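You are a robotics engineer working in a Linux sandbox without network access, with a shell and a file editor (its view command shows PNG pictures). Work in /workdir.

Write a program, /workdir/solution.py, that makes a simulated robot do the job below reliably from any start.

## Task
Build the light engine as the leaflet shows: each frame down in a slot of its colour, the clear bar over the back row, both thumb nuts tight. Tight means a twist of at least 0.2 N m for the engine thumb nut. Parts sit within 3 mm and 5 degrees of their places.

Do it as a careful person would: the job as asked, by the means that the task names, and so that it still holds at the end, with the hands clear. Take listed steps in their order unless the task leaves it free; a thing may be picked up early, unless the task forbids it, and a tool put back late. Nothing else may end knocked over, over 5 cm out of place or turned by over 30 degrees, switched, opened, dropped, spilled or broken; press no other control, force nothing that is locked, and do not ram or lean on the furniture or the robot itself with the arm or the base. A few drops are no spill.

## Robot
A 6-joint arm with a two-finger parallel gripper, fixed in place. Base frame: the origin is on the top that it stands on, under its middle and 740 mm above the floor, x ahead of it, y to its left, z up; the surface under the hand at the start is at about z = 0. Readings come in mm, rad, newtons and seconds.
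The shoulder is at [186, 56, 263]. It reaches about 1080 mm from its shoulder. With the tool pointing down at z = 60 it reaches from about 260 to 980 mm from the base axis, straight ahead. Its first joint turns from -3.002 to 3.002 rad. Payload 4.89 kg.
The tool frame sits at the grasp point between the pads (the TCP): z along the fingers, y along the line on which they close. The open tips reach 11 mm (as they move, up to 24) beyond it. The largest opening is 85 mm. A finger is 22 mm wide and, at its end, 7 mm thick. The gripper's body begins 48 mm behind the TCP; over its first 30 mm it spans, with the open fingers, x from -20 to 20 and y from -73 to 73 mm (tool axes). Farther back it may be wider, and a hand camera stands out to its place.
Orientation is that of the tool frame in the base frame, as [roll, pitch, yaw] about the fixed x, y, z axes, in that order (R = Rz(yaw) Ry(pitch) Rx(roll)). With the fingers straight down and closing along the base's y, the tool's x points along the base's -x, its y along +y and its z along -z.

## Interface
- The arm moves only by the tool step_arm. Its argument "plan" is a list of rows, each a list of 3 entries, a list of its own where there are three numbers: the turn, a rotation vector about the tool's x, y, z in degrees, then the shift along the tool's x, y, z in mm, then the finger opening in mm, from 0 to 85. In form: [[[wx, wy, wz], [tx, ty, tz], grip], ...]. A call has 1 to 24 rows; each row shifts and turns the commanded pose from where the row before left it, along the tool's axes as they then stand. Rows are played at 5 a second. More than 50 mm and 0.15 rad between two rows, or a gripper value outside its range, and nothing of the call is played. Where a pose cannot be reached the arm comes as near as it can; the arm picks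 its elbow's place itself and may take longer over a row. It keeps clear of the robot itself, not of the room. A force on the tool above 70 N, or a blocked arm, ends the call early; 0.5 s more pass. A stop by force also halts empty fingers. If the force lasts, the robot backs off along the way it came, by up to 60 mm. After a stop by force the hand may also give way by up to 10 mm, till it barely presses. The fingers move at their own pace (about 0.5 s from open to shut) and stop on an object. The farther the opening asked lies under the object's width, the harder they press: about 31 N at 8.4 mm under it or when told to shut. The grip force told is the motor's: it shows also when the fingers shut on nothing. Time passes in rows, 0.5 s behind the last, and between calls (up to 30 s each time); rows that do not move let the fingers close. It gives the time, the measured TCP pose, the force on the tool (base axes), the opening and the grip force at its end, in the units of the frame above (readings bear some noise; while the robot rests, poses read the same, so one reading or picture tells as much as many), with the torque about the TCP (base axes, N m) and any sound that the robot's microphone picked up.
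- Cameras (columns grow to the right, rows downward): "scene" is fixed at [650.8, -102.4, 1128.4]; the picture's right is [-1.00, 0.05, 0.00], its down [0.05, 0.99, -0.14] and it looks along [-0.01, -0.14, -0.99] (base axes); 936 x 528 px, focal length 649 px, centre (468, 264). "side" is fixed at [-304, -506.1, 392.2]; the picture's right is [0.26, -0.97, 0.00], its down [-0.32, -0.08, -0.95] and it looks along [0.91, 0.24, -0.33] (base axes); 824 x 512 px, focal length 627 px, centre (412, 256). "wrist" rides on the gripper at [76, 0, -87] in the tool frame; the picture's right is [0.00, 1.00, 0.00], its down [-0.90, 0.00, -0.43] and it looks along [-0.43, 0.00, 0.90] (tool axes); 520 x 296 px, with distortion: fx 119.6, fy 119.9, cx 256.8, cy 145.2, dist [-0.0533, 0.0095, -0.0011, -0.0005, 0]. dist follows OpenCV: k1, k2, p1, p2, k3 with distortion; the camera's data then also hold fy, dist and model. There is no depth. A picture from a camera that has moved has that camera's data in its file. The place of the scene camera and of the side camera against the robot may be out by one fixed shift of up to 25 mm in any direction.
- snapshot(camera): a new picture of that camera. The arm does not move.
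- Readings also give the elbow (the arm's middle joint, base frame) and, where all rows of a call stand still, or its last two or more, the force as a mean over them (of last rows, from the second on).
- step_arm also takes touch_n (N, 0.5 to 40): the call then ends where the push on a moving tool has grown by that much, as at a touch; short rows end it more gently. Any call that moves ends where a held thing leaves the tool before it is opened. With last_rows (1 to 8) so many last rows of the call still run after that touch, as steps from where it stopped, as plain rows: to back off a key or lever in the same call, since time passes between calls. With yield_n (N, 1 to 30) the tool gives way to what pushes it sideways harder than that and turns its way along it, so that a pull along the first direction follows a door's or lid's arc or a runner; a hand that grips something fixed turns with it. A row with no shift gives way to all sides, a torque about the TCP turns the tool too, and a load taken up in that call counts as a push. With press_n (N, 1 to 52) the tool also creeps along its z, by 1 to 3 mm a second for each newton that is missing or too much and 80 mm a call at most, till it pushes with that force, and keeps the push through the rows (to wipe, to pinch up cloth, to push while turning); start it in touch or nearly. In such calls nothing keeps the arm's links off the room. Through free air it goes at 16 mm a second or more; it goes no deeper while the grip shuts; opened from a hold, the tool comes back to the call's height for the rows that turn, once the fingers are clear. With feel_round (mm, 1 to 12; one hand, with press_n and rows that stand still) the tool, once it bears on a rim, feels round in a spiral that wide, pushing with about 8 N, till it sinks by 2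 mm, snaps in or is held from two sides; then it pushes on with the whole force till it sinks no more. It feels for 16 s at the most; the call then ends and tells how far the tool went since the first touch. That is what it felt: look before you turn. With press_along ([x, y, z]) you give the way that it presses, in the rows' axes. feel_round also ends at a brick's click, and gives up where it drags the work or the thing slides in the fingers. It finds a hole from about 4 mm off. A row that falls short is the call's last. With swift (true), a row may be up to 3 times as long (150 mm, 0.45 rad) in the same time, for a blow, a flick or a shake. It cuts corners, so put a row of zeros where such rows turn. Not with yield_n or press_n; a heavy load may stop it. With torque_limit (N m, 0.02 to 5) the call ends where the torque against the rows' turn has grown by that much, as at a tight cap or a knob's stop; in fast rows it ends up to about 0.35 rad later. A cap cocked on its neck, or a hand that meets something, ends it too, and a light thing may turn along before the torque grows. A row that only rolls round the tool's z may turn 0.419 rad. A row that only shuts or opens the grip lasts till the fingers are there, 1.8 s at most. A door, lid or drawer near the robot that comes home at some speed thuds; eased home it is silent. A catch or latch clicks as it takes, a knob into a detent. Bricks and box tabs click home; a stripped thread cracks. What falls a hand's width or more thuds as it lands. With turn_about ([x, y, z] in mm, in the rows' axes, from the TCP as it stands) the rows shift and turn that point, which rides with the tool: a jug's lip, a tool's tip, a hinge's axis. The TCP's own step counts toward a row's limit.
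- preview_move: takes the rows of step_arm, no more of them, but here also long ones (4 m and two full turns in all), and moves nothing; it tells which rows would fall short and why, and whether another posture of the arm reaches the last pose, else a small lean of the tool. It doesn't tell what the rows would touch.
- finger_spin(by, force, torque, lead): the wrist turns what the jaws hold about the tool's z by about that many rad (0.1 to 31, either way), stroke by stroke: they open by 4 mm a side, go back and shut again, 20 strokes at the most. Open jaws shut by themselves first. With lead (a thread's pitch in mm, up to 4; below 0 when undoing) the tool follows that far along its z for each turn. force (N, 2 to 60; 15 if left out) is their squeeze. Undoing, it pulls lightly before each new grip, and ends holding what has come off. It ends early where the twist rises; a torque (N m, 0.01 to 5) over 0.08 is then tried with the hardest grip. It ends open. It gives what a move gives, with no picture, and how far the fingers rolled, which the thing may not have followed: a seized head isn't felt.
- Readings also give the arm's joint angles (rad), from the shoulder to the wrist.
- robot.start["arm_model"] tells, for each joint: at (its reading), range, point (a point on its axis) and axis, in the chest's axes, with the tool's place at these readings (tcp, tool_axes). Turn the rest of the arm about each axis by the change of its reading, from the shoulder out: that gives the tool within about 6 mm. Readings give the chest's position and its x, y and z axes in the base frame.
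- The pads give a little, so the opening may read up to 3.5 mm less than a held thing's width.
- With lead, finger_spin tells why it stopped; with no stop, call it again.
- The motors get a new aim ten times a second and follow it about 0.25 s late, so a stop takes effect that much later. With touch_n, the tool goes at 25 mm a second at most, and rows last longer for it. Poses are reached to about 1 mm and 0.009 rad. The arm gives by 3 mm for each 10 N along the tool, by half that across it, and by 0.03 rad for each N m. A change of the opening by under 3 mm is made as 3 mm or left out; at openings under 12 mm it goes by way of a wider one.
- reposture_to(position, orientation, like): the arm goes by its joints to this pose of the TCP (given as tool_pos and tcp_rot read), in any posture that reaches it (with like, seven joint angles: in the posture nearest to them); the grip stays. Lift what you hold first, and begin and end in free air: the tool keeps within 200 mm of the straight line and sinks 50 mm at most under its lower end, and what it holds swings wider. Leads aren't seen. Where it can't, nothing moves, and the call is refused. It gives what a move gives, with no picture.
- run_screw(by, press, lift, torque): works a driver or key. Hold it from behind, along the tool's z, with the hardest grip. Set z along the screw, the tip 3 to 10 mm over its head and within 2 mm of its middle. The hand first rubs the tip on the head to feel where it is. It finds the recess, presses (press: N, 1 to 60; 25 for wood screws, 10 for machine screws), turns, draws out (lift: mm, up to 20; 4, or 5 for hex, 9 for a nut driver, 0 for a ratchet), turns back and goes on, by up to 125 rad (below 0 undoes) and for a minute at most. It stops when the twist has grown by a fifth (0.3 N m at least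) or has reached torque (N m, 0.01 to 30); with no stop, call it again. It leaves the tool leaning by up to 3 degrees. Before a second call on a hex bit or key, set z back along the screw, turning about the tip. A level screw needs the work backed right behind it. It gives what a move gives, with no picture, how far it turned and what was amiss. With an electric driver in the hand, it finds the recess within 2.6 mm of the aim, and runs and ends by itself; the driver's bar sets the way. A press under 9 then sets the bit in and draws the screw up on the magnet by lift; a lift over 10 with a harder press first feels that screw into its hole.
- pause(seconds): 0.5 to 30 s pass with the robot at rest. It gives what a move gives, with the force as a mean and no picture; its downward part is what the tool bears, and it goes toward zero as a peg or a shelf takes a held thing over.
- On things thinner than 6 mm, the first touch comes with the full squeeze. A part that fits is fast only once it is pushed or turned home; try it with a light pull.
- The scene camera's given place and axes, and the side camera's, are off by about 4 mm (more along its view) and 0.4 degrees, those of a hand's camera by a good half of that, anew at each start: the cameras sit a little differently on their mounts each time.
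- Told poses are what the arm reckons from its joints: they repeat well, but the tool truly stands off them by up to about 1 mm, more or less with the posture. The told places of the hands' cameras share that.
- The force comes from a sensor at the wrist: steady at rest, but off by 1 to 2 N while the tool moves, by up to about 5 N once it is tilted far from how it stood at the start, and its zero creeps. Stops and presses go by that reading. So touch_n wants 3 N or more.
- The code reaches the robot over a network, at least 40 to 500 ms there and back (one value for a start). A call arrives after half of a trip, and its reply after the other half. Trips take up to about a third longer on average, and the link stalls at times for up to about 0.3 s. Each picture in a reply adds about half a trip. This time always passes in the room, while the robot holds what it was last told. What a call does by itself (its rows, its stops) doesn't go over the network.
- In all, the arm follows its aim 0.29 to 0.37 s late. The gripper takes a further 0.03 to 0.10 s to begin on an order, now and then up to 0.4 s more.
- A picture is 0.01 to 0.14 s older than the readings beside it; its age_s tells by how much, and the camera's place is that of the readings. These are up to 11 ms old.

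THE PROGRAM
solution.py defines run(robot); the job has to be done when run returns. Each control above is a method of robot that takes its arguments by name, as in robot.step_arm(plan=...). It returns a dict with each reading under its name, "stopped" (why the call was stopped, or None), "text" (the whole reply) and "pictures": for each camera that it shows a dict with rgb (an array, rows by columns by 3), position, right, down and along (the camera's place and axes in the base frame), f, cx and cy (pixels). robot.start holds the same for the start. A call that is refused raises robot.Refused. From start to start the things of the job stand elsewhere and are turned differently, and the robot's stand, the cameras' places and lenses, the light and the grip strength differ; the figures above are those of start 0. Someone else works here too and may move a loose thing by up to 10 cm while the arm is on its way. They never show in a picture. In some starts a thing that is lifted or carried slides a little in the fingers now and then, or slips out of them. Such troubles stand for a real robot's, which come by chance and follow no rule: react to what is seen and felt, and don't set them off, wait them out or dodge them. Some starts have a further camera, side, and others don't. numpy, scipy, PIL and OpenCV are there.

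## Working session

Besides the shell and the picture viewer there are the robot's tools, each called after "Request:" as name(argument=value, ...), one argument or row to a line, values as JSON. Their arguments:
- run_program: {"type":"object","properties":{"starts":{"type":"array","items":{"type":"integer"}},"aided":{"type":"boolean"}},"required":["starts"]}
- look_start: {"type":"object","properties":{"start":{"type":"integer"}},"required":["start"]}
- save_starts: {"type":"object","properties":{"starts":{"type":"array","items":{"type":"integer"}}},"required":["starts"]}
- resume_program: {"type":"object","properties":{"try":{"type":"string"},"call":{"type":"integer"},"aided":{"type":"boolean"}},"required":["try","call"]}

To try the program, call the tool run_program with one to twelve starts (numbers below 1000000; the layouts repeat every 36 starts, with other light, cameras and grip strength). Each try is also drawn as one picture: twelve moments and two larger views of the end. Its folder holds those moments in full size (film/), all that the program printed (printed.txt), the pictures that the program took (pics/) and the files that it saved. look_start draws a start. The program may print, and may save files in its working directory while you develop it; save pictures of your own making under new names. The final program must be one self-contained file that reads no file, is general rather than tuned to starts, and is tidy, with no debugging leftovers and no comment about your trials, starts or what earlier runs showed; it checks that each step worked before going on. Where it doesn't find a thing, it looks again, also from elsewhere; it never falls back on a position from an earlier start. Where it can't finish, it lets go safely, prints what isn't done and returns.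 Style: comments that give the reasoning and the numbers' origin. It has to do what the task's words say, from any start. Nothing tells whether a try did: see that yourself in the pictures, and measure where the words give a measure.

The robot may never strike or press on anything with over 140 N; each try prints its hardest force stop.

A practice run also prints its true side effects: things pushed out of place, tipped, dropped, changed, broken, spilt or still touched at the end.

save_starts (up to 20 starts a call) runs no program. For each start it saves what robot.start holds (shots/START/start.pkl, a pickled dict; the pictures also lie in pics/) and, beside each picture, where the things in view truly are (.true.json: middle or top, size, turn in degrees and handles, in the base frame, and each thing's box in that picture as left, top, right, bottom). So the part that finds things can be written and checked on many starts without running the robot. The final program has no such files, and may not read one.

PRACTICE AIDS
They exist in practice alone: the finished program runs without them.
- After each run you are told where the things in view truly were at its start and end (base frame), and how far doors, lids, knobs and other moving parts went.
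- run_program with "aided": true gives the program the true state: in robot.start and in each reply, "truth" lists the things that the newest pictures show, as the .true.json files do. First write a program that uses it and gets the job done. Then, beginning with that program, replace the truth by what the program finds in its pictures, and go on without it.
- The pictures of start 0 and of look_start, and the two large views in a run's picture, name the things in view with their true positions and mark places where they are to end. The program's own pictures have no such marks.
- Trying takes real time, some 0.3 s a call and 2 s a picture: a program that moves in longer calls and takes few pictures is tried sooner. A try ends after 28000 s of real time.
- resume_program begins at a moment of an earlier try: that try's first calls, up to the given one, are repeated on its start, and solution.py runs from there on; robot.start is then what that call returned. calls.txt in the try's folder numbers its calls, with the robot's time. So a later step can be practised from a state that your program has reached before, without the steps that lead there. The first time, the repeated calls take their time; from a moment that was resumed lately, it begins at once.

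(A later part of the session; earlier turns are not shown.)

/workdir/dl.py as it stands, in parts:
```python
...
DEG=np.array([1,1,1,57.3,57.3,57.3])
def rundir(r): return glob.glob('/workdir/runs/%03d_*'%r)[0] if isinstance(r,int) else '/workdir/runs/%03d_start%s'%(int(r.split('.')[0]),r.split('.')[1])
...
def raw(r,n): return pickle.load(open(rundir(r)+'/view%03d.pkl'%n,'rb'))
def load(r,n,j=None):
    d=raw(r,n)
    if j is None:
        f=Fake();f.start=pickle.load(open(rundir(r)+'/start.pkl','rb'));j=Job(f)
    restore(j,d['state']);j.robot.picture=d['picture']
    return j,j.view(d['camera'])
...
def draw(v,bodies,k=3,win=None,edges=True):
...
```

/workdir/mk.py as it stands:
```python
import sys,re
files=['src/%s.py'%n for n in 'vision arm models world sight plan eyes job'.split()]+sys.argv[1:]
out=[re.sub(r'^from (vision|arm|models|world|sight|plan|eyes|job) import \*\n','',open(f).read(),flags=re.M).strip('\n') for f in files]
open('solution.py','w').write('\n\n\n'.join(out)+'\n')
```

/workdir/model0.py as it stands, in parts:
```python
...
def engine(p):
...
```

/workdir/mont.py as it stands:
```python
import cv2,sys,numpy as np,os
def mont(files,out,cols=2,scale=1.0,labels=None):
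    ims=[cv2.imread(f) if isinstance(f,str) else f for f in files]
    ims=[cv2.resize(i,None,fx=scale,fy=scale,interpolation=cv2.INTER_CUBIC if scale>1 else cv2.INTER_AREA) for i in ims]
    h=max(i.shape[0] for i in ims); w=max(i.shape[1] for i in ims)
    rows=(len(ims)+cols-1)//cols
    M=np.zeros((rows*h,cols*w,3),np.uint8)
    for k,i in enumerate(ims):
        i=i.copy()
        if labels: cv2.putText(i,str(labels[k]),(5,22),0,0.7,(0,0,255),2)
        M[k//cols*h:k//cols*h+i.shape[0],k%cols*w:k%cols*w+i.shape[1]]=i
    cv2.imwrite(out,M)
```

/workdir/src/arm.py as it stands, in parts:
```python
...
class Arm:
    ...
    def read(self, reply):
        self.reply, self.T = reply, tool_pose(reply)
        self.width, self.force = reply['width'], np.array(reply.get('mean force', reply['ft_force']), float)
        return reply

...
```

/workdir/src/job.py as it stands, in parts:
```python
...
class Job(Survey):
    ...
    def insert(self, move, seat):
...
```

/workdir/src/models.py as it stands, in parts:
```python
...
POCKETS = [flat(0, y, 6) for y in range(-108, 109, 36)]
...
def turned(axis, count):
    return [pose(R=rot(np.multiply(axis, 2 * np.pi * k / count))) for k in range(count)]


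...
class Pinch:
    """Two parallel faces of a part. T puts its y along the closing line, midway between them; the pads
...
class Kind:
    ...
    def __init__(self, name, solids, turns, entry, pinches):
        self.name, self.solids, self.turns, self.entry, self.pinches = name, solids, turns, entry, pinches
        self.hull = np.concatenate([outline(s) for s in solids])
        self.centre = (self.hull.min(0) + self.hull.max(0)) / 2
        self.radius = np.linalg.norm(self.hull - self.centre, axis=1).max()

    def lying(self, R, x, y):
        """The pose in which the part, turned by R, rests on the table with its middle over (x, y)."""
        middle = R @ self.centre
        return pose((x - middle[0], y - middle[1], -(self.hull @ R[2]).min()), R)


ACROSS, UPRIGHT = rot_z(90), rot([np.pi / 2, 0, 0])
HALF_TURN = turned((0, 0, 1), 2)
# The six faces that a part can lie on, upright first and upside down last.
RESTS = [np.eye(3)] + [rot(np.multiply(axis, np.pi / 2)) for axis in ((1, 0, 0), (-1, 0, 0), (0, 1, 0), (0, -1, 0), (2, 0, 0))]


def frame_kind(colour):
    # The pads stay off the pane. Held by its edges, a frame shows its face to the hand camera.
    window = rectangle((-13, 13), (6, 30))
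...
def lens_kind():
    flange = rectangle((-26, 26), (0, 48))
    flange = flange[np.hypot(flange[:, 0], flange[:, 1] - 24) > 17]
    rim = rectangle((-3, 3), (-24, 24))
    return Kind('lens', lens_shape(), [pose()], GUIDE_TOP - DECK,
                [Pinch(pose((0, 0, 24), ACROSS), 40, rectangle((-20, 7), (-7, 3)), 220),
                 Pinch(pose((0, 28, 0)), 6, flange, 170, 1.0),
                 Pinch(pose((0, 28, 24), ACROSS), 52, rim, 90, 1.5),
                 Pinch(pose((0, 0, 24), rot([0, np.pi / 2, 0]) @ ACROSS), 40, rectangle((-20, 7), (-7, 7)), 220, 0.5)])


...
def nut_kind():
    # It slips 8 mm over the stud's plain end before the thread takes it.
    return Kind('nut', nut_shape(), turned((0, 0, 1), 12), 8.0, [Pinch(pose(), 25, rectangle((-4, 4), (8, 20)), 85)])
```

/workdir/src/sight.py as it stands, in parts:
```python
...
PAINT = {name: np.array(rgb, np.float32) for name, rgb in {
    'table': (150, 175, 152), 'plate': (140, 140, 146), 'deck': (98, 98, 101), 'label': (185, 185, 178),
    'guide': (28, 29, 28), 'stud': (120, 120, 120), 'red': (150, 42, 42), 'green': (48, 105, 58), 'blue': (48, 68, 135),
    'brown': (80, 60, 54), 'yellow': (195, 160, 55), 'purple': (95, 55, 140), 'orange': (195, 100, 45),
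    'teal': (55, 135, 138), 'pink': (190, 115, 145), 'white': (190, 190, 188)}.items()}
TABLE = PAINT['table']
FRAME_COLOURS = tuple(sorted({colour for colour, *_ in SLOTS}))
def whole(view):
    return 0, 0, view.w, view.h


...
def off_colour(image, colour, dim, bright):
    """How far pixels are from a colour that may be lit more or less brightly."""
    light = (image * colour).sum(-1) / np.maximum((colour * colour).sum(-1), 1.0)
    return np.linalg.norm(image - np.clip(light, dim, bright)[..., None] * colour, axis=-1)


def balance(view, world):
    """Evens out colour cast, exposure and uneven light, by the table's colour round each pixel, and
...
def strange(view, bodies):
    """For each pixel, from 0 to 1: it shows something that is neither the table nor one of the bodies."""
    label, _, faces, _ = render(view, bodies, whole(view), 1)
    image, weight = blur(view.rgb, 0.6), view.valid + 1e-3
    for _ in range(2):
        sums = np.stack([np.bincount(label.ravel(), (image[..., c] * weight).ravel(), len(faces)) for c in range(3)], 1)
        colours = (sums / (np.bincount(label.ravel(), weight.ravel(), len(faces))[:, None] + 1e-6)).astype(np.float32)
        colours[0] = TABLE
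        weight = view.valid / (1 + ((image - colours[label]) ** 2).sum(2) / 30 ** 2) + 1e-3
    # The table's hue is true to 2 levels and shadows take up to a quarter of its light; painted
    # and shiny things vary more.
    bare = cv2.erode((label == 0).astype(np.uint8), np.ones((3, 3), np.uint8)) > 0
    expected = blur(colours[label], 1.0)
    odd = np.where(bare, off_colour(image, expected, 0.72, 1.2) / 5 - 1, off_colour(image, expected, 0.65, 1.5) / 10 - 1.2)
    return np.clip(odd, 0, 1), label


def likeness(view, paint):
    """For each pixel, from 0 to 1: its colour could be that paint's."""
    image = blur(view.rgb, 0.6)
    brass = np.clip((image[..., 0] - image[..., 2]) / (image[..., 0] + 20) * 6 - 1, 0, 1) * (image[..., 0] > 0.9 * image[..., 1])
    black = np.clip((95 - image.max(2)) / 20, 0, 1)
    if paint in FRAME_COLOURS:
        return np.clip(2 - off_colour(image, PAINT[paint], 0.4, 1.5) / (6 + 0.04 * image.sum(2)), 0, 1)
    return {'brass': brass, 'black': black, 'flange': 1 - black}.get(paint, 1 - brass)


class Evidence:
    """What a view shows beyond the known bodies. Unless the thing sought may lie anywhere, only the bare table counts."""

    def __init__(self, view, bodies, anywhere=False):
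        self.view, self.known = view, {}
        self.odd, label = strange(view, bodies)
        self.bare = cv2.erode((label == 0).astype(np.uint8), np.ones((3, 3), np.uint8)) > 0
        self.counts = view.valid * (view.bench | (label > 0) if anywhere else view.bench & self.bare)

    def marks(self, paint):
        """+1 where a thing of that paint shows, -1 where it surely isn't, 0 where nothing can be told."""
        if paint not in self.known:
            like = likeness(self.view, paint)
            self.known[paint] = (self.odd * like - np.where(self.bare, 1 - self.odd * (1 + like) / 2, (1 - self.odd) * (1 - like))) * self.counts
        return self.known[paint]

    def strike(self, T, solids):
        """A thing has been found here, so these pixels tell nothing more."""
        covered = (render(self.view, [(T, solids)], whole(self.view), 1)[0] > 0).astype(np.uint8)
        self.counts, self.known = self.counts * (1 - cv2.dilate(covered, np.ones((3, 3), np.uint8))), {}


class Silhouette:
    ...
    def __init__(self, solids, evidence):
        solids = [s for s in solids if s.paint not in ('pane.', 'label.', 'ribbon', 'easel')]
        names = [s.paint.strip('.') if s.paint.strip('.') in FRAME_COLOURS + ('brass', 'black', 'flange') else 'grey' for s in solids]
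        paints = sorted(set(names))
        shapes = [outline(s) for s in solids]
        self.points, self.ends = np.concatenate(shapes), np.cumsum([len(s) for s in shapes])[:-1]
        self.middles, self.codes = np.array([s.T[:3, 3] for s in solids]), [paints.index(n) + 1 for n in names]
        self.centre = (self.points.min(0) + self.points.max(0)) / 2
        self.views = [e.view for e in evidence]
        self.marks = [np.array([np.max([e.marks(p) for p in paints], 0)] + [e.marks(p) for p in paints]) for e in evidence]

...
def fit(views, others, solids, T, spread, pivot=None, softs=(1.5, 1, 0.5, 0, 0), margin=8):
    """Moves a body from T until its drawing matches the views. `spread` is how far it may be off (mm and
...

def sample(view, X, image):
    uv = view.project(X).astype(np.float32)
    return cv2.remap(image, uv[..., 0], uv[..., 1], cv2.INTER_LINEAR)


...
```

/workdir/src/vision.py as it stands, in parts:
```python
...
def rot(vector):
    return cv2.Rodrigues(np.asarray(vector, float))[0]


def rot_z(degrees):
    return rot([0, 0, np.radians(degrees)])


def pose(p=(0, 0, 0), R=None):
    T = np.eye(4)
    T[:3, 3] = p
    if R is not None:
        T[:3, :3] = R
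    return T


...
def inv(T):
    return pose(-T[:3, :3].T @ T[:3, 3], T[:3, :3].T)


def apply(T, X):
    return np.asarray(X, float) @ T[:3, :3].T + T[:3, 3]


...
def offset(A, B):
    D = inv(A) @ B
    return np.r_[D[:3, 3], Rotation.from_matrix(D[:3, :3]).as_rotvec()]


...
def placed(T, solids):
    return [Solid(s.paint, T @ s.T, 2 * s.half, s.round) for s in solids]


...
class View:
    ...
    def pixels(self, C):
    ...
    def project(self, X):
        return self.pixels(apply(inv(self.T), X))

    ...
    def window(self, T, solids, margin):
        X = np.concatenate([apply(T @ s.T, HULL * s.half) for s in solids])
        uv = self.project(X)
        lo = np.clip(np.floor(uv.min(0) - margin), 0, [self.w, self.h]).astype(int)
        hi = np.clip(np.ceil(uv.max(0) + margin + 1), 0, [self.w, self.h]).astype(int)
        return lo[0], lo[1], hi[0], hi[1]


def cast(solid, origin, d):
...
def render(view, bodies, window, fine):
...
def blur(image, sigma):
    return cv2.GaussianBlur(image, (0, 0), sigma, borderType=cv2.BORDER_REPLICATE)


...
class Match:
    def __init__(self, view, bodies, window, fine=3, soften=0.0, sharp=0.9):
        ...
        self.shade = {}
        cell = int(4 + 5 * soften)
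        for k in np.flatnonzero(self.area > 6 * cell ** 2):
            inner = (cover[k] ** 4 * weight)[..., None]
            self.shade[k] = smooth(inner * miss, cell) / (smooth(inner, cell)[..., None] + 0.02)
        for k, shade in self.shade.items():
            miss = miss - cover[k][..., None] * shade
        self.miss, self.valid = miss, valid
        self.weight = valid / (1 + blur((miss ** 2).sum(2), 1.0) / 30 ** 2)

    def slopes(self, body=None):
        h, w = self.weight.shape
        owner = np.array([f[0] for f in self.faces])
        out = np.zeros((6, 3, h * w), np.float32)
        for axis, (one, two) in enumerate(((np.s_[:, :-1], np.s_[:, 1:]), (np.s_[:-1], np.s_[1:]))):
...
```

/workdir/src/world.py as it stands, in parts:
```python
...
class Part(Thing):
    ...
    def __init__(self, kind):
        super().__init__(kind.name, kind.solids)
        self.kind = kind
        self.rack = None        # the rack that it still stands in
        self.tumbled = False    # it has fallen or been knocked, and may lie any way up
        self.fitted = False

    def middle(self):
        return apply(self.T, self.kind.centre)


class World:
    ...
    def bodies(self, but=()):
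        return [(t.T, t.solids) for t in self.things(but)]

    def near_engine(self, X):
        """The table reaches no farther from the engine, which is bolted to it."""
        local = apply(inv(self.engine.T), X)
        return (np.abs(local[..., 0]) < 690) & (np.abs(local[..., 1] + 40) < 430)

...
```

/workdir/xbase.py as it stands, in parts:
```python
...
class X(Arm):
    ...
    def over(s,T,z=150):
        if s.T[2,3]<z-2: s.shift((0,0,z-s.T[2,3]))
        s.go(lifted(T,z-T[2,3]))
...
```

```bash
cd /workdir && cat > /tmp/q.py <<'E'
import sys;sys.path.insert(0,'/workdir/src')
from arm import *
import pickle
np.set_printoptions(suppress=True,precision=2,linewidth=200)
L=pickle.load(open('runs/022_start14/L.pkl','rb'))
for k,(A,g,B,q) in enumerate(L[:42]):
    w=lambda X,Y:np.degrees(Rotation.from_matrix(Y[:3,:3]@X[:3,:3].T).as_rotvec())
    print('%2d'%k,'cmd',(g-A)[:3,3],w(A,g)[2:],' got',(B-A)[:3,3],w(A,B),' pos',B[:3,3])
E
python3 /tmp/q.py
```

```text
 0 cmd [ 0.08 -0.14 -0.28] [0.]  got [-0.6 -0.9  0.3] [ 0.07 -0.11 -0.  ]  pos [ 498.8 -249.8  180.4]
 1 cmd [0.63 0.83 0.21] [0.23]  got [0.6 1.2 0.3] [0. 0. 0.]  pos [ 499.4 -248.6  180.7]
 2 cmd [0.26 2.61 1.9 ] [0.]  got [-0.1  2.2  0.9] [0. 0. 0.]  pos [ 499.3 -246.4  181.6]
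 3 cmd [ 0.21 -0.28  0.14] [-0.32]  got [ 1.2 -0.4  0.8] [0. 0. 0.]  pos [ 500.5 -246.8  182.4]
 4 cmd [0. 0. 0.] [0.]  got [0.  0.  0.1] [0. 0. 0.]  pos [ 500.5 -246.8  182.5]
 5 cmd [-2.83 -2.25  1.02] [0.15]  got [-3.4 -2.2  1. ] [0. 0. 0.]  pos [ 497.1 -249.   183.5]
 6 cmd [ 0.07 -0.07  0.3 ] [0.]  got [ 0.   0.1 -0.1] [0. 0. 0.]  pos [ 497.1 -248.9  183.4]
 7 cmd [0.37 0.3  0.38] [-0.11]  got [ 0.7 -0.4 -0.1] [0. 0. 0.]  pos [ 497.8 -249.3  183.3]
 8 cmd [-2.19  1.33  0.15] [0.]  got [-2.7  1.3  1.1] [0. 0. 0.]  pos [ 495.1 -248.   184.4]
 9 cmd [0. 0. 0.] [-0.14]  got [0.  0.1 0. ] [0. 0. 0.]  pos [ 495.1 -247.9  184.4]
10 cmd [ 0.14 -0.36  0.19] [0.]  got [ 0.  -0.1  0. ] [0. 0. 0.]  pos [ 495.1 -248.   184.4]
11 cmd [-0.65  2.34 -1.64] [0.12]  got [-0.1  2.7 -2.3] [0. 0. 0.]  pos [ 495.  -245.3  182.1]
12 cmd [-0.25  0.2   0.17] [0.]  got [-0.1 -0.1  0.1] [0. 0. 0.]  pos [ 494.9 -245.4  182.2]
13 cmd [ 0.75 -0.88 -0.33] [-0.35]  got [ 1.  -0.7  0.2] [-0.01  0.   -0.46]  pos [ 495.9 -246.1  182.4]
14 cmd [0. 0. 0.] [0.]  got [0. 0. 0.] [0. 0. 0.]  pos [ 495.9 -246.1  182.4]
15 cmd [-0.06 -0.18 -0.25] [0.08]  got [-0.4 -0.8 -0.2] [0. 0. 0.]  pos [ 495.5 -246.9  182.2]
16 cmd [-0.4   0.34 -0.6 ] [0.]  got [-0.6  0.2 -0.1] [0. 0. 0.]  pos [ 494.9 -246.7  182.1]
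17 cmd [-0.81 -2.37  0.77] [0.43]  got [-1.2 -1.8  0. ] [ 0.06 -0.    0.53]  pos [ 493.7 -248.5  182.1]
18 cmd [-0.04  0.27 -0.  ] [0.]  got [ 0.   0.1 -0.1] [0. 0. 0.]  pos [ 493.7 -248.4  182. ]
19 cmd [0. 0. 0.] [-0.04]  got [0.  0.  0.1] [0. 0. 0.]  pos [ 493.7 -248.4  182.1]
20 cmd [ 1.55 -0.02  0.18] [0.]  got [2.5 0.  0.2] [0. 0. 0.]  pos [ 496.2 -248.4  182.3]
21 cmd [-0.05  0.14  0.13] [0.43]  got [-0.1  0.2  1. ] [-0.05 -0.    0.46]  pos [ 496.1 -248.2  183.3]
22 cmd [-0.77  0.46  0.85] [0.]  got [-1.   0.3 -0.2] [0. 0. 0.]  pos [ 495.1 -247.9  183.1]
23 cmd [-2.91  2.18  2.89] [0.46]  got [-3.2  2.9  3.2] [ 0.   -0.    0.52]  pos [ 491.9 -245.   186.3]
24 cmd [0. 0. 0.] [0.]  got [ 0.1 -0.1  0.1] [0. 0. 0.]  pos [ 492.  -245.1  186.4]
25 cmd [-0.04 -0.54  0.6 ] [0.42]  got [-0.7 -1.   0.7] [0.06 0.   0.46]  pos [ 491.3 -246.1  187.1]
26 cmd [-1.4   0.23 -0.34] [0.]  got [-0.8  0.4  0.2] [0. 0. 0.]  pos [ 490.5 -245.7  187.3]
27 cmd [-0.28  0.14  0.07] [-0.47]  got [0. 0. 0.] [-0.07 -0.   -0.46]  pos [ 490.5 -245.7  187.3]
28 cmd [ 0.44 -0.97  0.52] [0.]  got [-0.2 -1.1  0.1] [0. 0. 0.]  pos [ 490.3 -246.8  187.4]
29 cmd [0. 0. 0.] [-0.43]  got [ 0.   0.1 -0.1] [ 0.06  0.   -0.46]  pos [ 490.3 -246.7  187.3]
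30 cmd [-0.09 -0.04  0.28] [0.]  got [0.  0.  0.1] [0. 0. 0.]  pos [ 490.3 -246.7  187.4]
31 cmd [-0.48 -0.52  0.78] [-0.27]  got [-0.2  0.2  0.9] [0. 0. 0.]  pos [ 490.1 -246.5  188.3]
32 cmd [-2.25 -1.27  0.52] [0.]  got [-2.2 -1.7  1. ] [0. 0. 0.]  pos [ 487.9 -248.2  189.3]
33 cmd [ 0.19  0.04 -0.13] [-0.09]  got [0. 0. 0.] [-0.06 -0.   -0.58]  pos [ 487.9 -248.2  189.3]
34 cmd [0. 0. 0.] [0.]  got [0. 0. 0.] [0. 0. 0.]  pos [ 487.9 -248.2  189.3]
35 cmd [0.32 0.56 2.09] [-0.35]  got [0.2 0.2 2.1] [0. 0. 0.]  pos [ 488.1 -248.   191.4]
36 cmd [-0.06  0.25 -0.27] [0.]  got [-0.1  0.  -0.1] [0. 0. 0.]  pos [ 488.  -248.   191.3]
37 cmd [-0.17  0.66 -0.98] [-0.13]  got [ 0.3  0.9 -0.9] [ 0.06 -0.   -0.57]  pos [ 488.3 -247.1  190.4]
38 cmd [-2.53  0.92 -1.36] [0.]  got [-2.7  1.5 -2. ] [0.   0.   0.11]  pos [ 485.6 -245.6  188.4]
39 cmd [0. 0. 0.] [-0.44]  got [0. 0. 0.] [0. 0. 0.]  pos [ 485.6 -245.6  188.4]
40 cmd [-0.24 -0.14 -0.02] [0.]  got [0. 0. 0.] [0. 0. 0.]  pos [ 485.6 -245.6  188.4]
41 cmd [ 1.65 -1.15 -1.38] [0.36]  got [ 1.6 -2.  -1.2] [0. 0. 0.]  pos [ 487.2 -247.6  187.2]
```

```bash
cd /workdir && mkdir -p old/v1 && cp src/*.py dev.py dl.py old/v1/ && cat > t25.py <<'E'
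# presence test: loss with vs without the part, for seated (positive) and empty seats (negative)
from dl import *
import re
def loss(m): return float((m.valid*np.log1p((m.miss**2).sum(2)/15**2)).sum())
def gain(v,others,T,solids):
    w=v.window(T,solids,3)
    if min(w[2]-w[0],w[3]-w[1])<8: return None
    a=Match(v,[(T,solids)]+others,w,2);b=Match(v,others,w,2)
    area=sum(a.area[k] for k,f in enumerate(a.faces) if f[0]==0)
    return (loss(b)-loss(a))/max(area,1),1-loss(a)/loss(b),area
for r in sys.argv[1:]:
    L=open(rundir(r)+'/log.txt').read()
    for m in re.finditer(r'< insert True.*\n.*VIEW (\d+)',L):
        n=int(m.group(1));j,v=load(r,n);w=j.world;balance(v,w)
        prev=raw(r,n-1)['state'];p=w.parts[prev['held']]
        o=w.bodies([p]);T=fit([v],o,p.solids,p.T,(1,1,1,1,1,1),softs=(.5,0))[0]
        g=gain(v,o,T,p.solids)
        # negative: the view before (part in the hand, seat empty)
        T0=p.T;j2,v2=load(r,n-1);balance(v2,j2.world);o2=j2.world.bodies()+[(j2.arm.T@inv(j2.G),p.solids)]
        T2=fit([v2],o2,p.solids,T0,(1,1,1,1,1,1),softs=(.5,0))[0]
        h=gain(v2,o2,T2,p.solids)
        print(r,n,'%-7s'%p.name,np.array(g),offset(T0,T)*DEG,' neg',np.array(h))
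E
export OMP_NUM_THREADS=1 OPENBLAS_NUM_THREADS=1; python3 t25.py 21.3 & python3 t25.py 21.25 > /tmp/o2; wait; cat /tmp/o2
```

```text
21.3 12 prism   [  1.04   0.63 666.  ] [ 0.24 -0.2  -0.18  0.16  0.15  0.02]  neg [ -0.08  -0.05 294.75]
21.3 15 red     [  0.71   0.36 381.75] [ 0.17 -0.   -0.04  0.07  0.1  -0.1 ]  neg [ -0.95  -1.03 332.  ]
21.3 18 green   [  1.17   0.5  321.25] [ 0.49  0.13 -0.02  0.27  0.24 -0.2 ]  neg [ -0.8   -0.81 260.24]
21.3 21 blue    [  1.27   0.49 397.75] [ 0.25  0.29 -0.06  0.07  0.16  0.06]  neg [ -0.6   -0.47 314.75]
21.3 24 brown   [  0.67   0.37 346.25] [-0.07 -0.37  0.03 -0.5  -0.02 -0.08]  neg [ -0.73  -0.43 292.25]
21.3 27 brown   [  1.28   0.53 341.75] [ 0.31 -0.16 -0.07 -0.37  0.23  0.06]  neg [ -1.21  -1.1  311.  ]
21.3 30 brown   [  1.07   0.49 364.5 ] [ 0.54 -0.63  0.08 -0.23  0.22 -0.25]  neg [ -0.83  -0.84 311.  ]
21.3 33 yellow  [  2.04   0.61 359.5 ] [-0.03 -0.38 -0.16 -0.34 -0.    0.05]  neg [ -0.97  -0.84 326.75]
21.3 36 purple  [  1.51   0.58 355.5 ] [ 0.19 -0.11 -0.07  0.05  0.08 -0.1 ]  neg [ -0.7   -0.62 318.5 ]
21.3 39 orange  [  2.2    0.68 359.25] [ 0.23 -0.25 -0.06 -0.21  0.15 -0.01]  neg [ -1.09  -1.56 312.25]
21.3 42 orange  [  1.66   0.57 343.  ] [ 0.39 -0.39  0.05 -0.32  0.38  0.3 ]  neg [ -0.92  -0.88 327.5 ]
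21.3 45 teal    [  1.46   0.57 346.75] [-0.12  0.48  0.16 -0.07 -0.05  0.01]  neg [ -1.29  -1.23 311.5 ]
21.3 48 pink    [  0.64   0.28 360.5 ] [-0.08  0.33  0.09 -0.29 -0.08  0.12]  neg [ -1.26  -0.84 316.5 ]
21.3 51 white   [  0.5    0.17 366.5 ] [ 0.09 -0.23  0.14  0.64  0.25  0.31]  neg [ -1.32  -0.83 323.75]
21.3 54 white   [  1.56   0.46 342.75] [-0.22  0.03 -0.06 -0.02 -0.3   0.15]  neg [ -1.12  -0.73 324.75]
21.3 57 fan     [  2.14   0.57 782.  ] [-0.09  0.5   0.48 -0.02  0.24  0.21]  neg [ -0.46  -0.4  639.  ]
21.3 60 lens    [   1.69    0.71 1668.5 ] [ 0.38 -0.47  0.15 -0.23  0.32 -0.04]  neg [  0.23   0.12 520.5 ]
21.3 63 bar     [  -0.01   -0.01 6364.21] [ 0.1   0.24 -0.85 -0.05  0.32  0.01]  neg [0. 0. 0.]
21.3 66 nut     [  1.94   0.44 304.5 ] [ 0.29 -0.34 -0.46  0.05  0.03  0.  ]  neg [ -0.48  -0.1  149.57]
21.3 69 nut     [  2.58   0.41 327.  ] [ 0.11  0.44 -0.25 -0.21  0.   -0.01]  neg [ -0.67  -0.15 137.82]
21.25 12 prism   [  0.6    0.53 632.  ] [-0.24  0.05  0.34  0.06 -0.08  0.11]  neg [ -0.04  -0.06 287.25]
21.25 15 red     [  0.66   0.44 397.25] [ 0.14  0.03 -0.02  0.21  0.11  0.03]  neg [ -0.83  -1.05 325.75]
21.25 18 green   [  0.83   0.28 104.25] [-0.05 -0.29  0.03  0.07 -0.05  0.04]  neg [0.27 0.02 7.75]
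21.25 21 blue    [  1.33   0.59 386.  ] [ 0.06 -0.2  -0.05  0.01  0.04  0.05]  neg [ -0.67  -0.66 302.5 ]
21.25 24 brown   [  0.92   0.45 332.5 ] [-0.62  0.44  0.04  0.29 -0.31 -0.09]  neg [ -0.91  -0.81 325.5 ]
21.25 27 brown   [  1.04   0.53 121.  ] [-0.01  0.22 -0.   -0.15 -0.02  0.01]  neg [-0.25 -0.11 48.91]
21.25 30 brown   [  0.75   0.47 351.  ] [ 0.32 -0.51  0.13 -0.22  0.18 -0.06]  neg [ -0.74  -1.07 317.25]
21.25 33 yellow  [  2.21   0.64 333.  ] [-0.37  0.26  0.14 -0.19 -0.2  -0.13]  neg [ -0.88  -0.66 307.75]
21.25 36 purple  [  1.25   0.52 414.  ] [ 0.42 -0.04 -0.09  0.18  0.19 -0.19]  neg [ -0.82  -0.74 364.25]
21.25 39 orange  [  1.2    0.55 496.5 ] [ 0.49  0.26 -0.3  -0.02  0.29 -0.04]  neg [ -0.91  -1.3  488.75]
21.25 44 orange  [  1.69   0.61 341.75] [ 0.1  -0.61  0.13 -0.34  0.28  0.29]  neg [ -1.08  -0.81 244.18]
21.25 47 teal    [  1.42   0.61 348.25] [ 0.01  0.08  0.02 -0.05 -0.03  0.1 ]  neg [ -0.9   -1.07 314.75]
21.25 50 pink    [  2.05   0.72 353.5 ] [-0.34  0.13 -0.03  0.28 -0.01  0.24]  neg [ -0.99  -1.09 317.25]
21.25 53 white   [  1.71   0.53 350.  ] [-0.28 -0.08  0.07  0.33 -0.23 -0.25]  neg [ -1.14  -1.21 307.5 ]
21.25 56 white   [  1.95   0.58 340.5 ] [-0.24 -0.09  0.08  0.28 -0.2  -0.15]  neg [ -1.05  -0.76 278.75]
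21.25 59 fan     [  1.56   0.68 502.25] [ 0.03  0.59 -0.2  -0.77  0.08  0.1 ]  neg [ -0.54  -0.67 368.5 ]
21.25 62 lens    [   1.83    0.79 1632.75] [ 0.29 -0.3   0.08 -0.26  0.22  0.15]  neg [ -0.1  -0.1 504. ]
21.25 78 nut     [  3.86   0.61 293.75] [-0.    0.7  -0.41 -0.21 -0.08 -0.01]  neg [ -1.24  -0.2  113.45]
21.25 82 nut     [  2.73   0.48 294.25] [ 0.5   0.51 -0.06 -0.37  0.17  0.02]  neg [ -1.2   -0.3  150.47]
```

```bash
cd /workdir && grep -n -A22 "left the" runs/021_*/log.txt runs/020_*/log.txt | grep -E "left the|VIEW|fit_part" | cut -c1-170; cat mont.py; sed -n 1,30p tt.py
```

```text
runs/021_start12/log.txt:58:      #25 step  rows13 t72 (260.9 -441.9 95.1 y54.5 u0.1) F [ 0.   0.1 -0.3] w0.0 STOP stopped in row 5: the held thing left the tool; the com
runs/021_start12/log.txt-61-    #27 VIEW 11 wrist
runs/021_start12/log.txt-62-    #28 VIEW 12 scene
runs/021_start12/log.txt-64-    #30 VIEW 13 wrist
runs/021_start12/log.txt-66-    #32 VIEW 14 wrist
runs/021_start12/log.txt-69-    #35 VIEW 15 wrist
runs/021_start12/log.txt-72-    #38 VIEW 16 wrist
runs/021_start12/log.txt-73-    #39 VIEW 17 scene
runs/021_start12/log.txt-74-  < fit_part False [5.7s]
runs/021_start12/log.txt-75-  > fit_part red (-86.0 0.0 12.0 y90.0 u0.0)
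runs/021_start12/log.txt-79-    #41 VIEW 18 wrist
runs/021_start14/log.txt:347:      #181 step  rows6 t329 (239.7 -197.7 107.1 y169.4 u7.3) F [ 0.2 -0.5 -0.6] w0.0 STOP stopped in row 6: the held thing left the tool; the
runs/021_start14/log.txt-350-    #183 VIEW 38 wrist
runs/021_start14/log.txt-351-    #184 VIEW 39 scene
runs/021_start14/log.txt-353-    #186 VIEW 40 wrist
runs/021_start14/log.txt-355-    #188 VIEW 41 wrist
runs/021_start14/log.txt-357-    #190 VIEW 42 wrist
runs/021_start14/log.txt-359-    #192 VIEW 43 wrist
runs/021_start14/log.txt-360-    #193 VIEW 44 scene
runs/021_start14/log.txt-361-  < fit_part False [2.9s]
runs/021_start14/log.txt-362-  > fit_part orange (-90.0 76.0 12.0 y90.0 u0.0)
runs/021_start14/log.txt-366-    #195 VIEW 45 wrist
runs/021_start9/log.txt:154:      #76 step  rows12 t185 (651.3 -291.7 110.3 y42.1 u0.1) F [-0.2 -0.2  0.6] w0.0 STOP stopped in row 7: the held thing left the tool; the c
runs/021_start9/log.txt-157-    #78 VIEW 20 wrist
runs/021_start9/log.txt-158-    #79 VIEW 21 scene
runs/021_start9/log.txt-159-    #80 VIEW 22 wrist
runs/021_start9/log.txt-162-    #83 VIEW 23 wrist
runs/021_start9/log.txt-164-    #85 VIEW 24 wrist
runs/021_start9/log.txt-166-    #87 VIEW 25 wrist
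runs/021_start9/log.txt-167-    #88 VIEW 26 scene
runs/021_start9/log.txt-168-  < fit_part False [3.3s]
runs/021_start9/log.txt-169-  > fit_part brown (-128.0 76.0 12.0 y45.0 u0.0)
runs/021_start9/log.txt-173-    #90 VIEW 27 wrist
runs/020_start7/log.txt:58:      #25 step  rows6 t75 (863.7 -136.7 80.8 y34.5 u0.4) F [-0.4  0.1  0.1] w0.0 STOP stopped in row 6: the held thing left the tool; the comma
runs/020_start7/log.txt-61-    #27 VIEW 11 wrist
runs/020_start7/log.txt-63-    #29 VIEW 12 wrist
runs/020_start7/log.txt-64-    #30 VIEW 13 scene
runs/020_start7/log.txt-65-  < fit_part False [4.9s]
runs/020_start7/log.txt-66-  > fit_part red (-86.0 0.0 12.0 y90.0 u0.0)
runs/020_start7/log.txt-70-    #32 VIEW 14 wrist
runs/020_start7/log.txt:438:      #228 step  rows1 t463 (314.9 -320.3 108.0 y104.9 u0.3) F [-0.2 -0.4  0.5] w0.0 STOP stopped in row 1: the held thing left the tool; the 
runs/020_start7/log.txt-441-    #230 VIEW 48 wrist
runs/020_start7/log.txt-443-    #232 VIEW 49 wrist
runs/020_start7/log.txt-444-    #233 VIEW 50 scene
runs/020_start7/log.txt-445-  < fit_part False [1.2s]
runs/020_start7/log.txt-446-  > fit_part white (112.0 76.0 12.0 y90.0 u0.0)
runs/020_start7/log.txt-450-    #235 VIEW 51 wrist
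import cv2,sys,numpy as np,os
def mont(files,out,cols=2,scale=1.0,labels=None):
    ims=[cv2.imread(f) if isinstance(f,str) else f for f in files]
    ims=[cv2.resize(i,None,fx=scale,fy=scale,interpolation=cv2.INTER_CUBIC if scale>1 else cv2.INTER_AREA) for i in ims]
    h=max(i.shape[0] for i in ims); w=max(i.shape[1] for i in ims)
    rows=(len(ims)+cols-1)//cols
    M=np.zeros((rows*h,cols*w,3),np.uint8)
    for k,i in enumerate(ims):
        i=i.copy()
        if labels: cv2.putText(i,str(labels[k]),(5,22),0,0.7,(0,0,255),2)
        M[k//cols*h:k//cols*h+i.shape[0],k%cols*w:k%cols*w+i.shape[1]]=i
    cv2.imwrite(out,M)
import json,glob,pickle,numpy as np
def truth(s):
    out=[]
    for f in sorted(glob.glob(f'shots/{s}/pics/*.true.json')):
        for t in json.load(open(f))['things']:
            if not any(o['name']==t['name'] and o['centre']==t['centre'] for o in out): out.append(t)
    return out
def starts(): return sorted(int(p.split('/')[1]) for p in glob.glob('shots/*'))
def start(s): return pickle.load(open(f'shots/{s}/start.pkl','rb'))
```

```bash
cd /workdir && python3 - <<'E'
import re
def sub(f,a,b,n=1):
    s=open(f).read(); assert s.count(a)>=1,(f,a); open(f,'w').write(s.replace(a,b) if n==0 else s.replace(a,b,n))
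m='src/models.py'
sub(m,'''        self.centre = (self.hull.min(0) + self.hull.max(0)) / 2
''','''        self.centre, self.size = (self.hull.min(0) + self.hull.max(0)) / 2, np.ptp(self.hull, axis=0)
''')
sub(m,'''        return pose((x - middle[0], y - middle[1], -(self.hull @ R[2]).min()), R)
''','''        return pose((x - middle[0], y - middle[1], -(self.hull @ R[2]).min()), R)

    def is_steady(self, R):
        """Turned by R, it takes a lean of 15 degrees or more to tip it over."""
        x, y, z = np.abs(R) @ self.size
        return min(x, y) > 0.27 * z

    def apart(self, A, B):
        """How far its points lie from each other in two poses (mm), turns that don't show aside."""
        return min(np.linalg.norm(apply(A @ S, self.hull) - apply(B, self.hull), axis=1).max() for S in self.turns)
''')
sub(m,'''    flange = flange[np.hypot(flange[:, 0], flange[:, 1] - 24) > 17]
''','''    barrel = np.hypot(flange[:, 0], flange[:, 1] - 24) < 22
''')
sub(m,"Pinch(pose((0, 28, 0)), 6, flange, 170, 1.0),","Pinch(pose((0, 28, 0)), 6, flange[~barrel], 140, 1.0, flange[barrel]),")
sub(m,"turned((0, 0, 1), 12), 8.0","turned((0, 0, 1), 24), 8.0")

w='src/world.py'
sub(w,'''        self.rack = None        # the rack that it still stands in
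        self.tumbled = False    # it has fallen or been knocked, and may lie any way up
        self.fitted = False

    def middle(self):
        return apply(self.T, self.kind.centre)
''','''        self.last = None        # the point where it was lost
        self.rack = None        # the rack that it stands in
        self.tumbled = False    # it has fallen or been knocked, and may lie any way up
        self.fitted = False

    def middle(self):
        return apply(self.T, self.kind.centre)

    def lose(self, where, tumbled):
        self.T, self.last, self.rack, self.tumbled, self.fitted = None, where, None, tumbled, False
''')
sub(w,'''    def near_engine(self, X):''','''    def load_of(self, holder):
        """The parts that stand in a rack, or in the engine."""
        return [p for p in self.parts if p.rack is holder or (p.fitted and holder is self.engine)]

    def loaded(self, holder):
        """The solids of a rack or the engine together with its load, in its own frame."""
        return holder.solids + [s for p in self.load_of(holder) for s in placed(inv(holder.T) @ p.T, p.solids)]

    def move_rack(self, rack, T):
        for thing in self.load_of(rack):
            thing.T = T @ inv(rack.T) @ thing.T
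        rack.T = T

    def empty_pockets(self):
        """Each as (rack, pose)."""
        return [(rack, rack.T @ P) for rack in self.racks for P in POCKETS
                if all(np.linalg.norm(p.T[:3, 3] - (rack.T @ P)[:3, 3]) > 10 for p in self.load_of(rack))]

    def near_engine(self, X):''')

v='src/vision.py'
sub(v,'''        self.weight = valid / (1 + blur((miss ** 2).sum(2), 1.0) / 30 ** 2)
''','''        self.weight = valid / (1 + blur((miss ** 2).sum(2), 1.0) / 30 ** 2)
        self.loss = float((valid * np.log1p((miss ** 2).sum(2) / 15 ** 2)).sum())

    def pixels_of(self, body):
        return sum(area for area, face in zip(self.area, self.faces) if face[0] == body)
''')

s='src/sight.py'
sub(s,"""'red': (150, 42, 42), 'green': (48, 105, 58), 'blue': (48, 68, 135),
    'brown': (80, 60, 54), 'yellow': (195, 160, 55), 'purple': (95, 55, 140), 'orange': (195, 100, 45),
    'teal': (55, 135, 138), 'pink': (190, 115, 145), 'white': (190, 190, 188)}""","""'red': (135, 55, 52), 'green': (62, 110, 68), 'blue': (52, 72, 122),
    'brown': (88, 73, 64), 'yellow': (215, 185, 78), 'purple': (120, 88, 160), 'orange': (205, 118, 66),
    'teal': (70, 148, 143), 'pink': (186, 128, 142), 'white': (187, 192, 181)}""")
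sub(s,"    label, _, faces, _ = render(view, bodies, whole(view), 1)\n    image, weight","    label, depth, faces, _ = render(view, bodies, whole(view), 1)\n    image, weight")
sub(s,"return np.clip(odd, 0, 1), label","return np.clip(odd, 0, 1), label, depth")
sub(s,"self.odd, label = strange(view, bodies)","self.odd, label, self.depth = strange(view, bodies)")
sub(s,"        return np.clip(2 - off_colour(image, PAINT[paint], 0.4, 1.5) / (6 + 0.04 * image.sum(2)), 0, 1)",
"""        # Faces that the lamps don't reach are darker and lack a white sheen of some 30 levels.
        off = np.minimum(off_colour(image, PAINT[paint], 0.6, 1.4), off_colour(image, PAINT[paint] - 30, 0.25, 1.3))
        return np.clip(2 - off / (5 + 0.035 * image.sum(2)), 0, 1)""")
sub(s,'''class Evidence:''','''def telling(solids):
    """The solids whose look can be foretold, each with the name that likeness() knows its paint by."""
    named = [(s, s.paint.strip('.')) for s in solids]
    return [(s, name if name in FRAME_COLOURS + ('brass', 'black', 'flange') else 'grey')
            for s, name in named if name not in ('pane', 'label', 'hole', 'ribbon', 'easel')]


class Evidence:''')
sub(s,'''        solids = [s for s in solids if s.paint not in ('pane.', 'label.', 'ribbon', 'easel')]
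        names = [s.paint.strip('.') if s.paint.strip('.') in FRAME_COLOURS + ('brass', 'black', 'flange') else 'grey' for s in solids]
''','''        solids, names = zip(*telling(solids))
''')
sub(s,'''def sample(view, X, image):''','''def misfit(views, others, solids, poses, margin=4):
    """For each pose of a body, how much of the views is left unexplained, and on how many pixels it
    shows; all are judged on the same pixels. A pose of None leaves the body out."""
    results = np.zeros((len(poses), 2))
    for view in views:
        window = view.window(pose(), [s for T in poses if T is not None for s in placed(T, solids)], margin)
        if min(window[2] - window[0], window[3] - window[1]) > 8:
            for row, T in zip(results, poses):
                match = Match(view, [(pose(), []) if T is None else (T, solids)] + others, window, 2)
                row += match.loss, match.pixels_of(0)
    return results


def presence(views, others, solids, T):
    """What a body explains in the views, for each of its pixels: 0.5 or more where it really is, and
    about 0 or less where it isn't. What is clear shows too faintly to count."""
    (there, pixels), (gone, _) = misfit(views, others, [s for s in solids if s.paint != 'clear'], [T, None], 3)
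    return (gone - there) / (pixels + 20)


def sample(view, X, image):''')
E
cat > src/fallen.py <<'E'
from sight import *

# ---------------------------------------------------------------------------------------------
# Finding a part that has fallen: it may lie any way up, and on or against anything.
# ---------------------------------------------------------------------------------------------

def skyline(bodies, X):
    """The height of the known bodies over points (x, y) of the table."""
    top = np.zeros(X.shape[:-1], np.float32)
    above = np.concatenate([X, np.full(top.shape + (1,), 500.0)], -1)
    for M, solid in ((inv(T @ s.T), s) for T, solids in bodies for s in solids):
        near, hit, _ = cast(solid, np.moveaxis(apply(M, above), -1, 0), M[:3, :3] @ (1e-4, 2e-4, -1))
        top = np.where(hit, np.maximum(top, 500 - near), top)
    return top.astype(np.float32)


@functools.lru_cache(None)
def points_of(kind):
    """A hundred or two points that fill a part evenly, from its middle."""
    points, gap = [], min(kind.radius / 4, 14)
    for s, _ in telling(kind.solids):
        axes = [np.linspace(-1, 1, int(2 * h / gap + 1.5) + 1) if h > 1 else [0] for h in s.half]
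        X = np.stack(np.meshgrid(*axes), -1).reshape(-1, 3)
        if s.round:
            X[:, :2] /= np.maximum(np.hypot(X[:, 0], X[:, 1]), 1)[:, None]
        points.append(apply(s.T, X * s.half))
    return np.concatenate(points) - kind.centre


class Volume:
    """The marks that several views give for a kind of part, summed at a grid of points over the table."""

    def __init__(self, kind, views, bodies, lo, hi, step):
        self.kind, self.step = kind, step
        axes = [np.arange(a, b, step) for a, b in zip((*lo, step / 2), (*hi, 100))]
        self.X = np.stack(np.meshgrid(*axes, indexing='ij'), -1)
        self.top = skyline(bodies, self.X[:, :, 0, :2])
        rows = self.X.reshape(len(self.X), -1, 3)
        self.marks, self.seen = np.zeros((2,) + self.X.shape[:3], np.float32)
        for view in views:
            evidence = Evidence(view, bodies, anywhere=True)
            marks = np.max([evidence.marks(paint) for paint in {name for _, name in telling(kind.solids)}], 0)
            clear = apply(inv(view.T), rows)[..., 2] < sample(view, rows, evidence.depth) + step
            self.marks += (clear * sample(view, rows, marks)).reshape(self.marks.shape)
            self.seen += (clear * sample(view, rows, evidence.counts)).reshape(self.marks.shape)

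    def peaks(self, near):
        """The points round which the views agree best that there is such a part, best first."""
        height = self.X[..., 2] - cv2.dilate(self.top, np.ones((3, 3), np.uint8))[..., None]
        agreed = np.maximum(self.marks / (self.seen + 0.5) - 0.35, 0) * (height < 45)
        size = min(self.kind.radius, 40) / 2 / self.step
        score = blur(agreed.sum(2).astype(np.float32), size)
        score /= 1 + (np.linalg.norm(self.X[:, :, 0, :2] - near[:2], axis=2) / 200) ** 2
        tops = np.argwhere((score == cv2.dilate(score, np.ones((9, 9), np.uint8))) & (score > 0.01))
        return [np.r_[self.X[i, j, 0, :2], min(self.top[i, j], 30) + 10] for i, j in sorted(tops, key=lambda t: -score[tuple(t)])]

    def landings(self, turns, count):
        """Lets the part down at every place of the grid, in each of the turns; gives the poses that
        cover most marks, no two alike."""
        points, (nx, ny, nz) = points_of(self.kind), self.marks.shape
        rim = int(self.kind.radius / self.step) + 2
        places = (np.arange(rim, nx - rim)[:, None] * ny + np.arange(rim, ny - rim)).ravel()
        # The grid is coarse, so a wall counts only from one step in.
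        top, marks = cv2.erode(self.top, np.ones((3, 3), np.uint8)).ravel(), self.marks.reshape(-1, nz)
        found, poses = [], []
        for R in turns:
            d = points @ R.T
            cells = places[:, None] + np.round(d[:, :2] / self.step).astype(int) @ (ny, 1)
            z = (top[cells] - d[:, 2]).max(1)
            score = marks[cells, np.clip((z[:, None] + d[:, 2]) / self.step, 0, nz - 1).astype(int)].mean(1)
            k = np.argmax(score)
            found.append((score[k], pose((*self.X[:, :, 0].reshape(-1, 3)[places[k], :2], z[k]), R) @ pose(-self.kind.centre)))
        for _, T in sorted(found, key=lambda f: -f[0]):
            if len(poses) < count and all(self.kind.apart(T, P) > self.kind.radius / 3 for P in poses):
                poses.append(T)
        return poses


def twins(kind, T):
    """The poses in which a part fills nearly the same room as at T, but lies another way round."""
    hull = points_of(kind) + kind.centre
    middle, size = (hull.min(0) + hull.max(0)) / 2, np.ptp(hull, axis=0)
    found = [T]
    for R in Rotation.create_group('O').as_matrix():
        P = T @ pose(middle, R) @ pose(-middle)
        if np.abs(np.abs(R) @ size - size).max() < 6.5 and all(kind.apart(P, Q) > 3 for Q in found):
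            found.append(P)
    return found[1:]


def locate(kind, views, others, point, places):
    """The pose of a fallen part near a point, from close views. `places` are poses that it may have
    dropped into, such as pockets."""
    reach, step = 1.7 * kind.radius + 8, max(2.0, kind.radius / 30)
    volume = Volume(kind, views, others, point[:2] - reach, point[:2] + reach, step)
    level, free = (6, 6, 1.5, 0, 0, 12), (6, 6, 6, 12, 12, 12)

    def settled(T, spread, softs):
        return fit(views, others, kind.solids, T, spread, pose(apply(T, kind.centre)), softs)[0], spread

    def ranked(tries):
        # Leaning has three more ways to suit the pictures than lying level, so it has to suit them clearly better.
        loss = misfit(views, others, kind.solids, [T for T, _ in tries] + [None])[:, 0]
        gain = (loss[-1] - loss[:-1]) * [0.88 if spread is free else 1.0 for _, spread in tries]
        return [tries[k] for k in np.argsort(-gain)]

    yaws = np.arange(0, 360, min(10, 250 / kind.radius))
    tries = [(T, level) for T in volume.landings([rot_z(yaw) @ R for R in RESTS for yaw in yaws], 5)]
    tries += [(T, free) for T in volume.landings(Rotation.random(2500, random_state=0).as_matrix(), 8)]
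    tries += [(T, (1, 1, 1, 0, 0, 1)) for T in places if np.linalg.norm((apply(T, kind.centre) - point)[:2]) < 45]
    tries = ranked([settled(T, spread, (3, 2, 2, 1)) for T, spread in tries])[:3]
    tries += [(P, spread) for T, spread in tries[:2] for P in twins(kind, T)]
    tries = ranked([settled(T, spread, (2, 1, 0.5, 0)) for T, spread in tries])
    T, spread = tries[0]
    if spread is free:
        # A lean of a few degrees may be none at all.
        up = T[2, :3]
        face = np.eye(3)[np.argmax(np.abs(up))] * np.sign(up[np.argmax(np.abs(up))])
        upright = T @ pose(kind.centre, rot(np.cross(face, up))) @ pose(-kind.centre)
        T, spread = ranked([settled(T, free, (0.5, 0, 0)), settled(upright, level, (1, 0.5, 0))])[0]
    return T
E
sed -i 's/vision arm models world sight plan eyes job/vision arm models world sight fallen plan eyes job/; s/(vision|arm|models|world|sight|plan|eyes|job)/(vision|arm|models|world|sight|fallen|plan|eyes|job)/' mk.py
sed -i '1s/from sight import/from fallen import/' src/eyes.py
cat > t26.py <<'E'
from dl import *
r=sys.argv[1];name=sys.argv[2];ns=list(map(int,sys.argv[3:]))
j,v=load(r,ns[0]);near=j.arm.T[:3,3].copy()
views=[]
for n in ns:
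    j,v=load(r,n,j);balance(v,j.world);views.append(v)
w=j.world;p=[p for p in w.parts if p.name==name and p.T is None][0];o=w.bodies()
t=time.time();V=Volume(p.kind,views[:2],o,w.bench.min(0),w.bench.max(0),5.0);pk=V.peaks(near);print(near,np.array(pk[:4]),time.time()-t,len(points_of(p.kind)))
t=time.time();T=locate(p.kind,views,o,pk[0],[P for _,P in w.empty_pockets()]);print(P(T),T[2,:3],presence(views,o,p.solids,T),time.time()-t)
ims=[]
for v in views:
    c=v.project(apply(T,p.kind.centre)).astype(int);win=(max(c[0]-35,0),max(c[1]-35,0),c[0]+35,c[1]+35)
    ims+=[draw(v,[],4,win,False),draw(v,[(T,p.solids)]+o,4,win)]
mont(ims,'v/%s.png'%name,6,1)
E
export OMP_NUM_THREADS=1 OPENBLAS_NUM_THREADS=1; python3 t26.py 21.9 blue 22 23 24 & python3 t26.py 21.12 prism 13 14 15; wait; python3 t26.py 21.14 orange 40 41 42; python3 -c "
from mont import *
mont(['v/blue.png','v/prism.png','v/orange.png'],'v/a.png',1,0.8)"
```

```text
[ 651.3 -291.7  110.4] [[ 690.26 -350.52   14.  ]] 0.8464608192443848 234
(692.6 -328.8 7.0 y-175.1 u90.0) [ 0. -1.  0.] 3.4760863630216905 9.160006284713745
[ 261.  -441.9  109.3] [[ 239.31 -393.85   10.  ]
 [ 279.31 -498.85   10.  ]
 [  94.31 -218.85   10.  ]
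 [ 209.31 -308.85   28.  ]] 0.7989606857299805 396
(244.2 -405.4 33.9 y-149.8 u20.2) [ 0.11 -0.33 -0.94] 0.5244624737730328 11.274510860443115
[ 239.1 -197.1  160. ] [[ 230.73 -198.27   16.  ]
 [ 195.73 -363.27   28.  ]] 0.9354133605957031 255
(231.9 -196.0 5.2 y169.2 u0.0) [-0.  0.  1.] 2.3765990812607303 9.472109317779541
```

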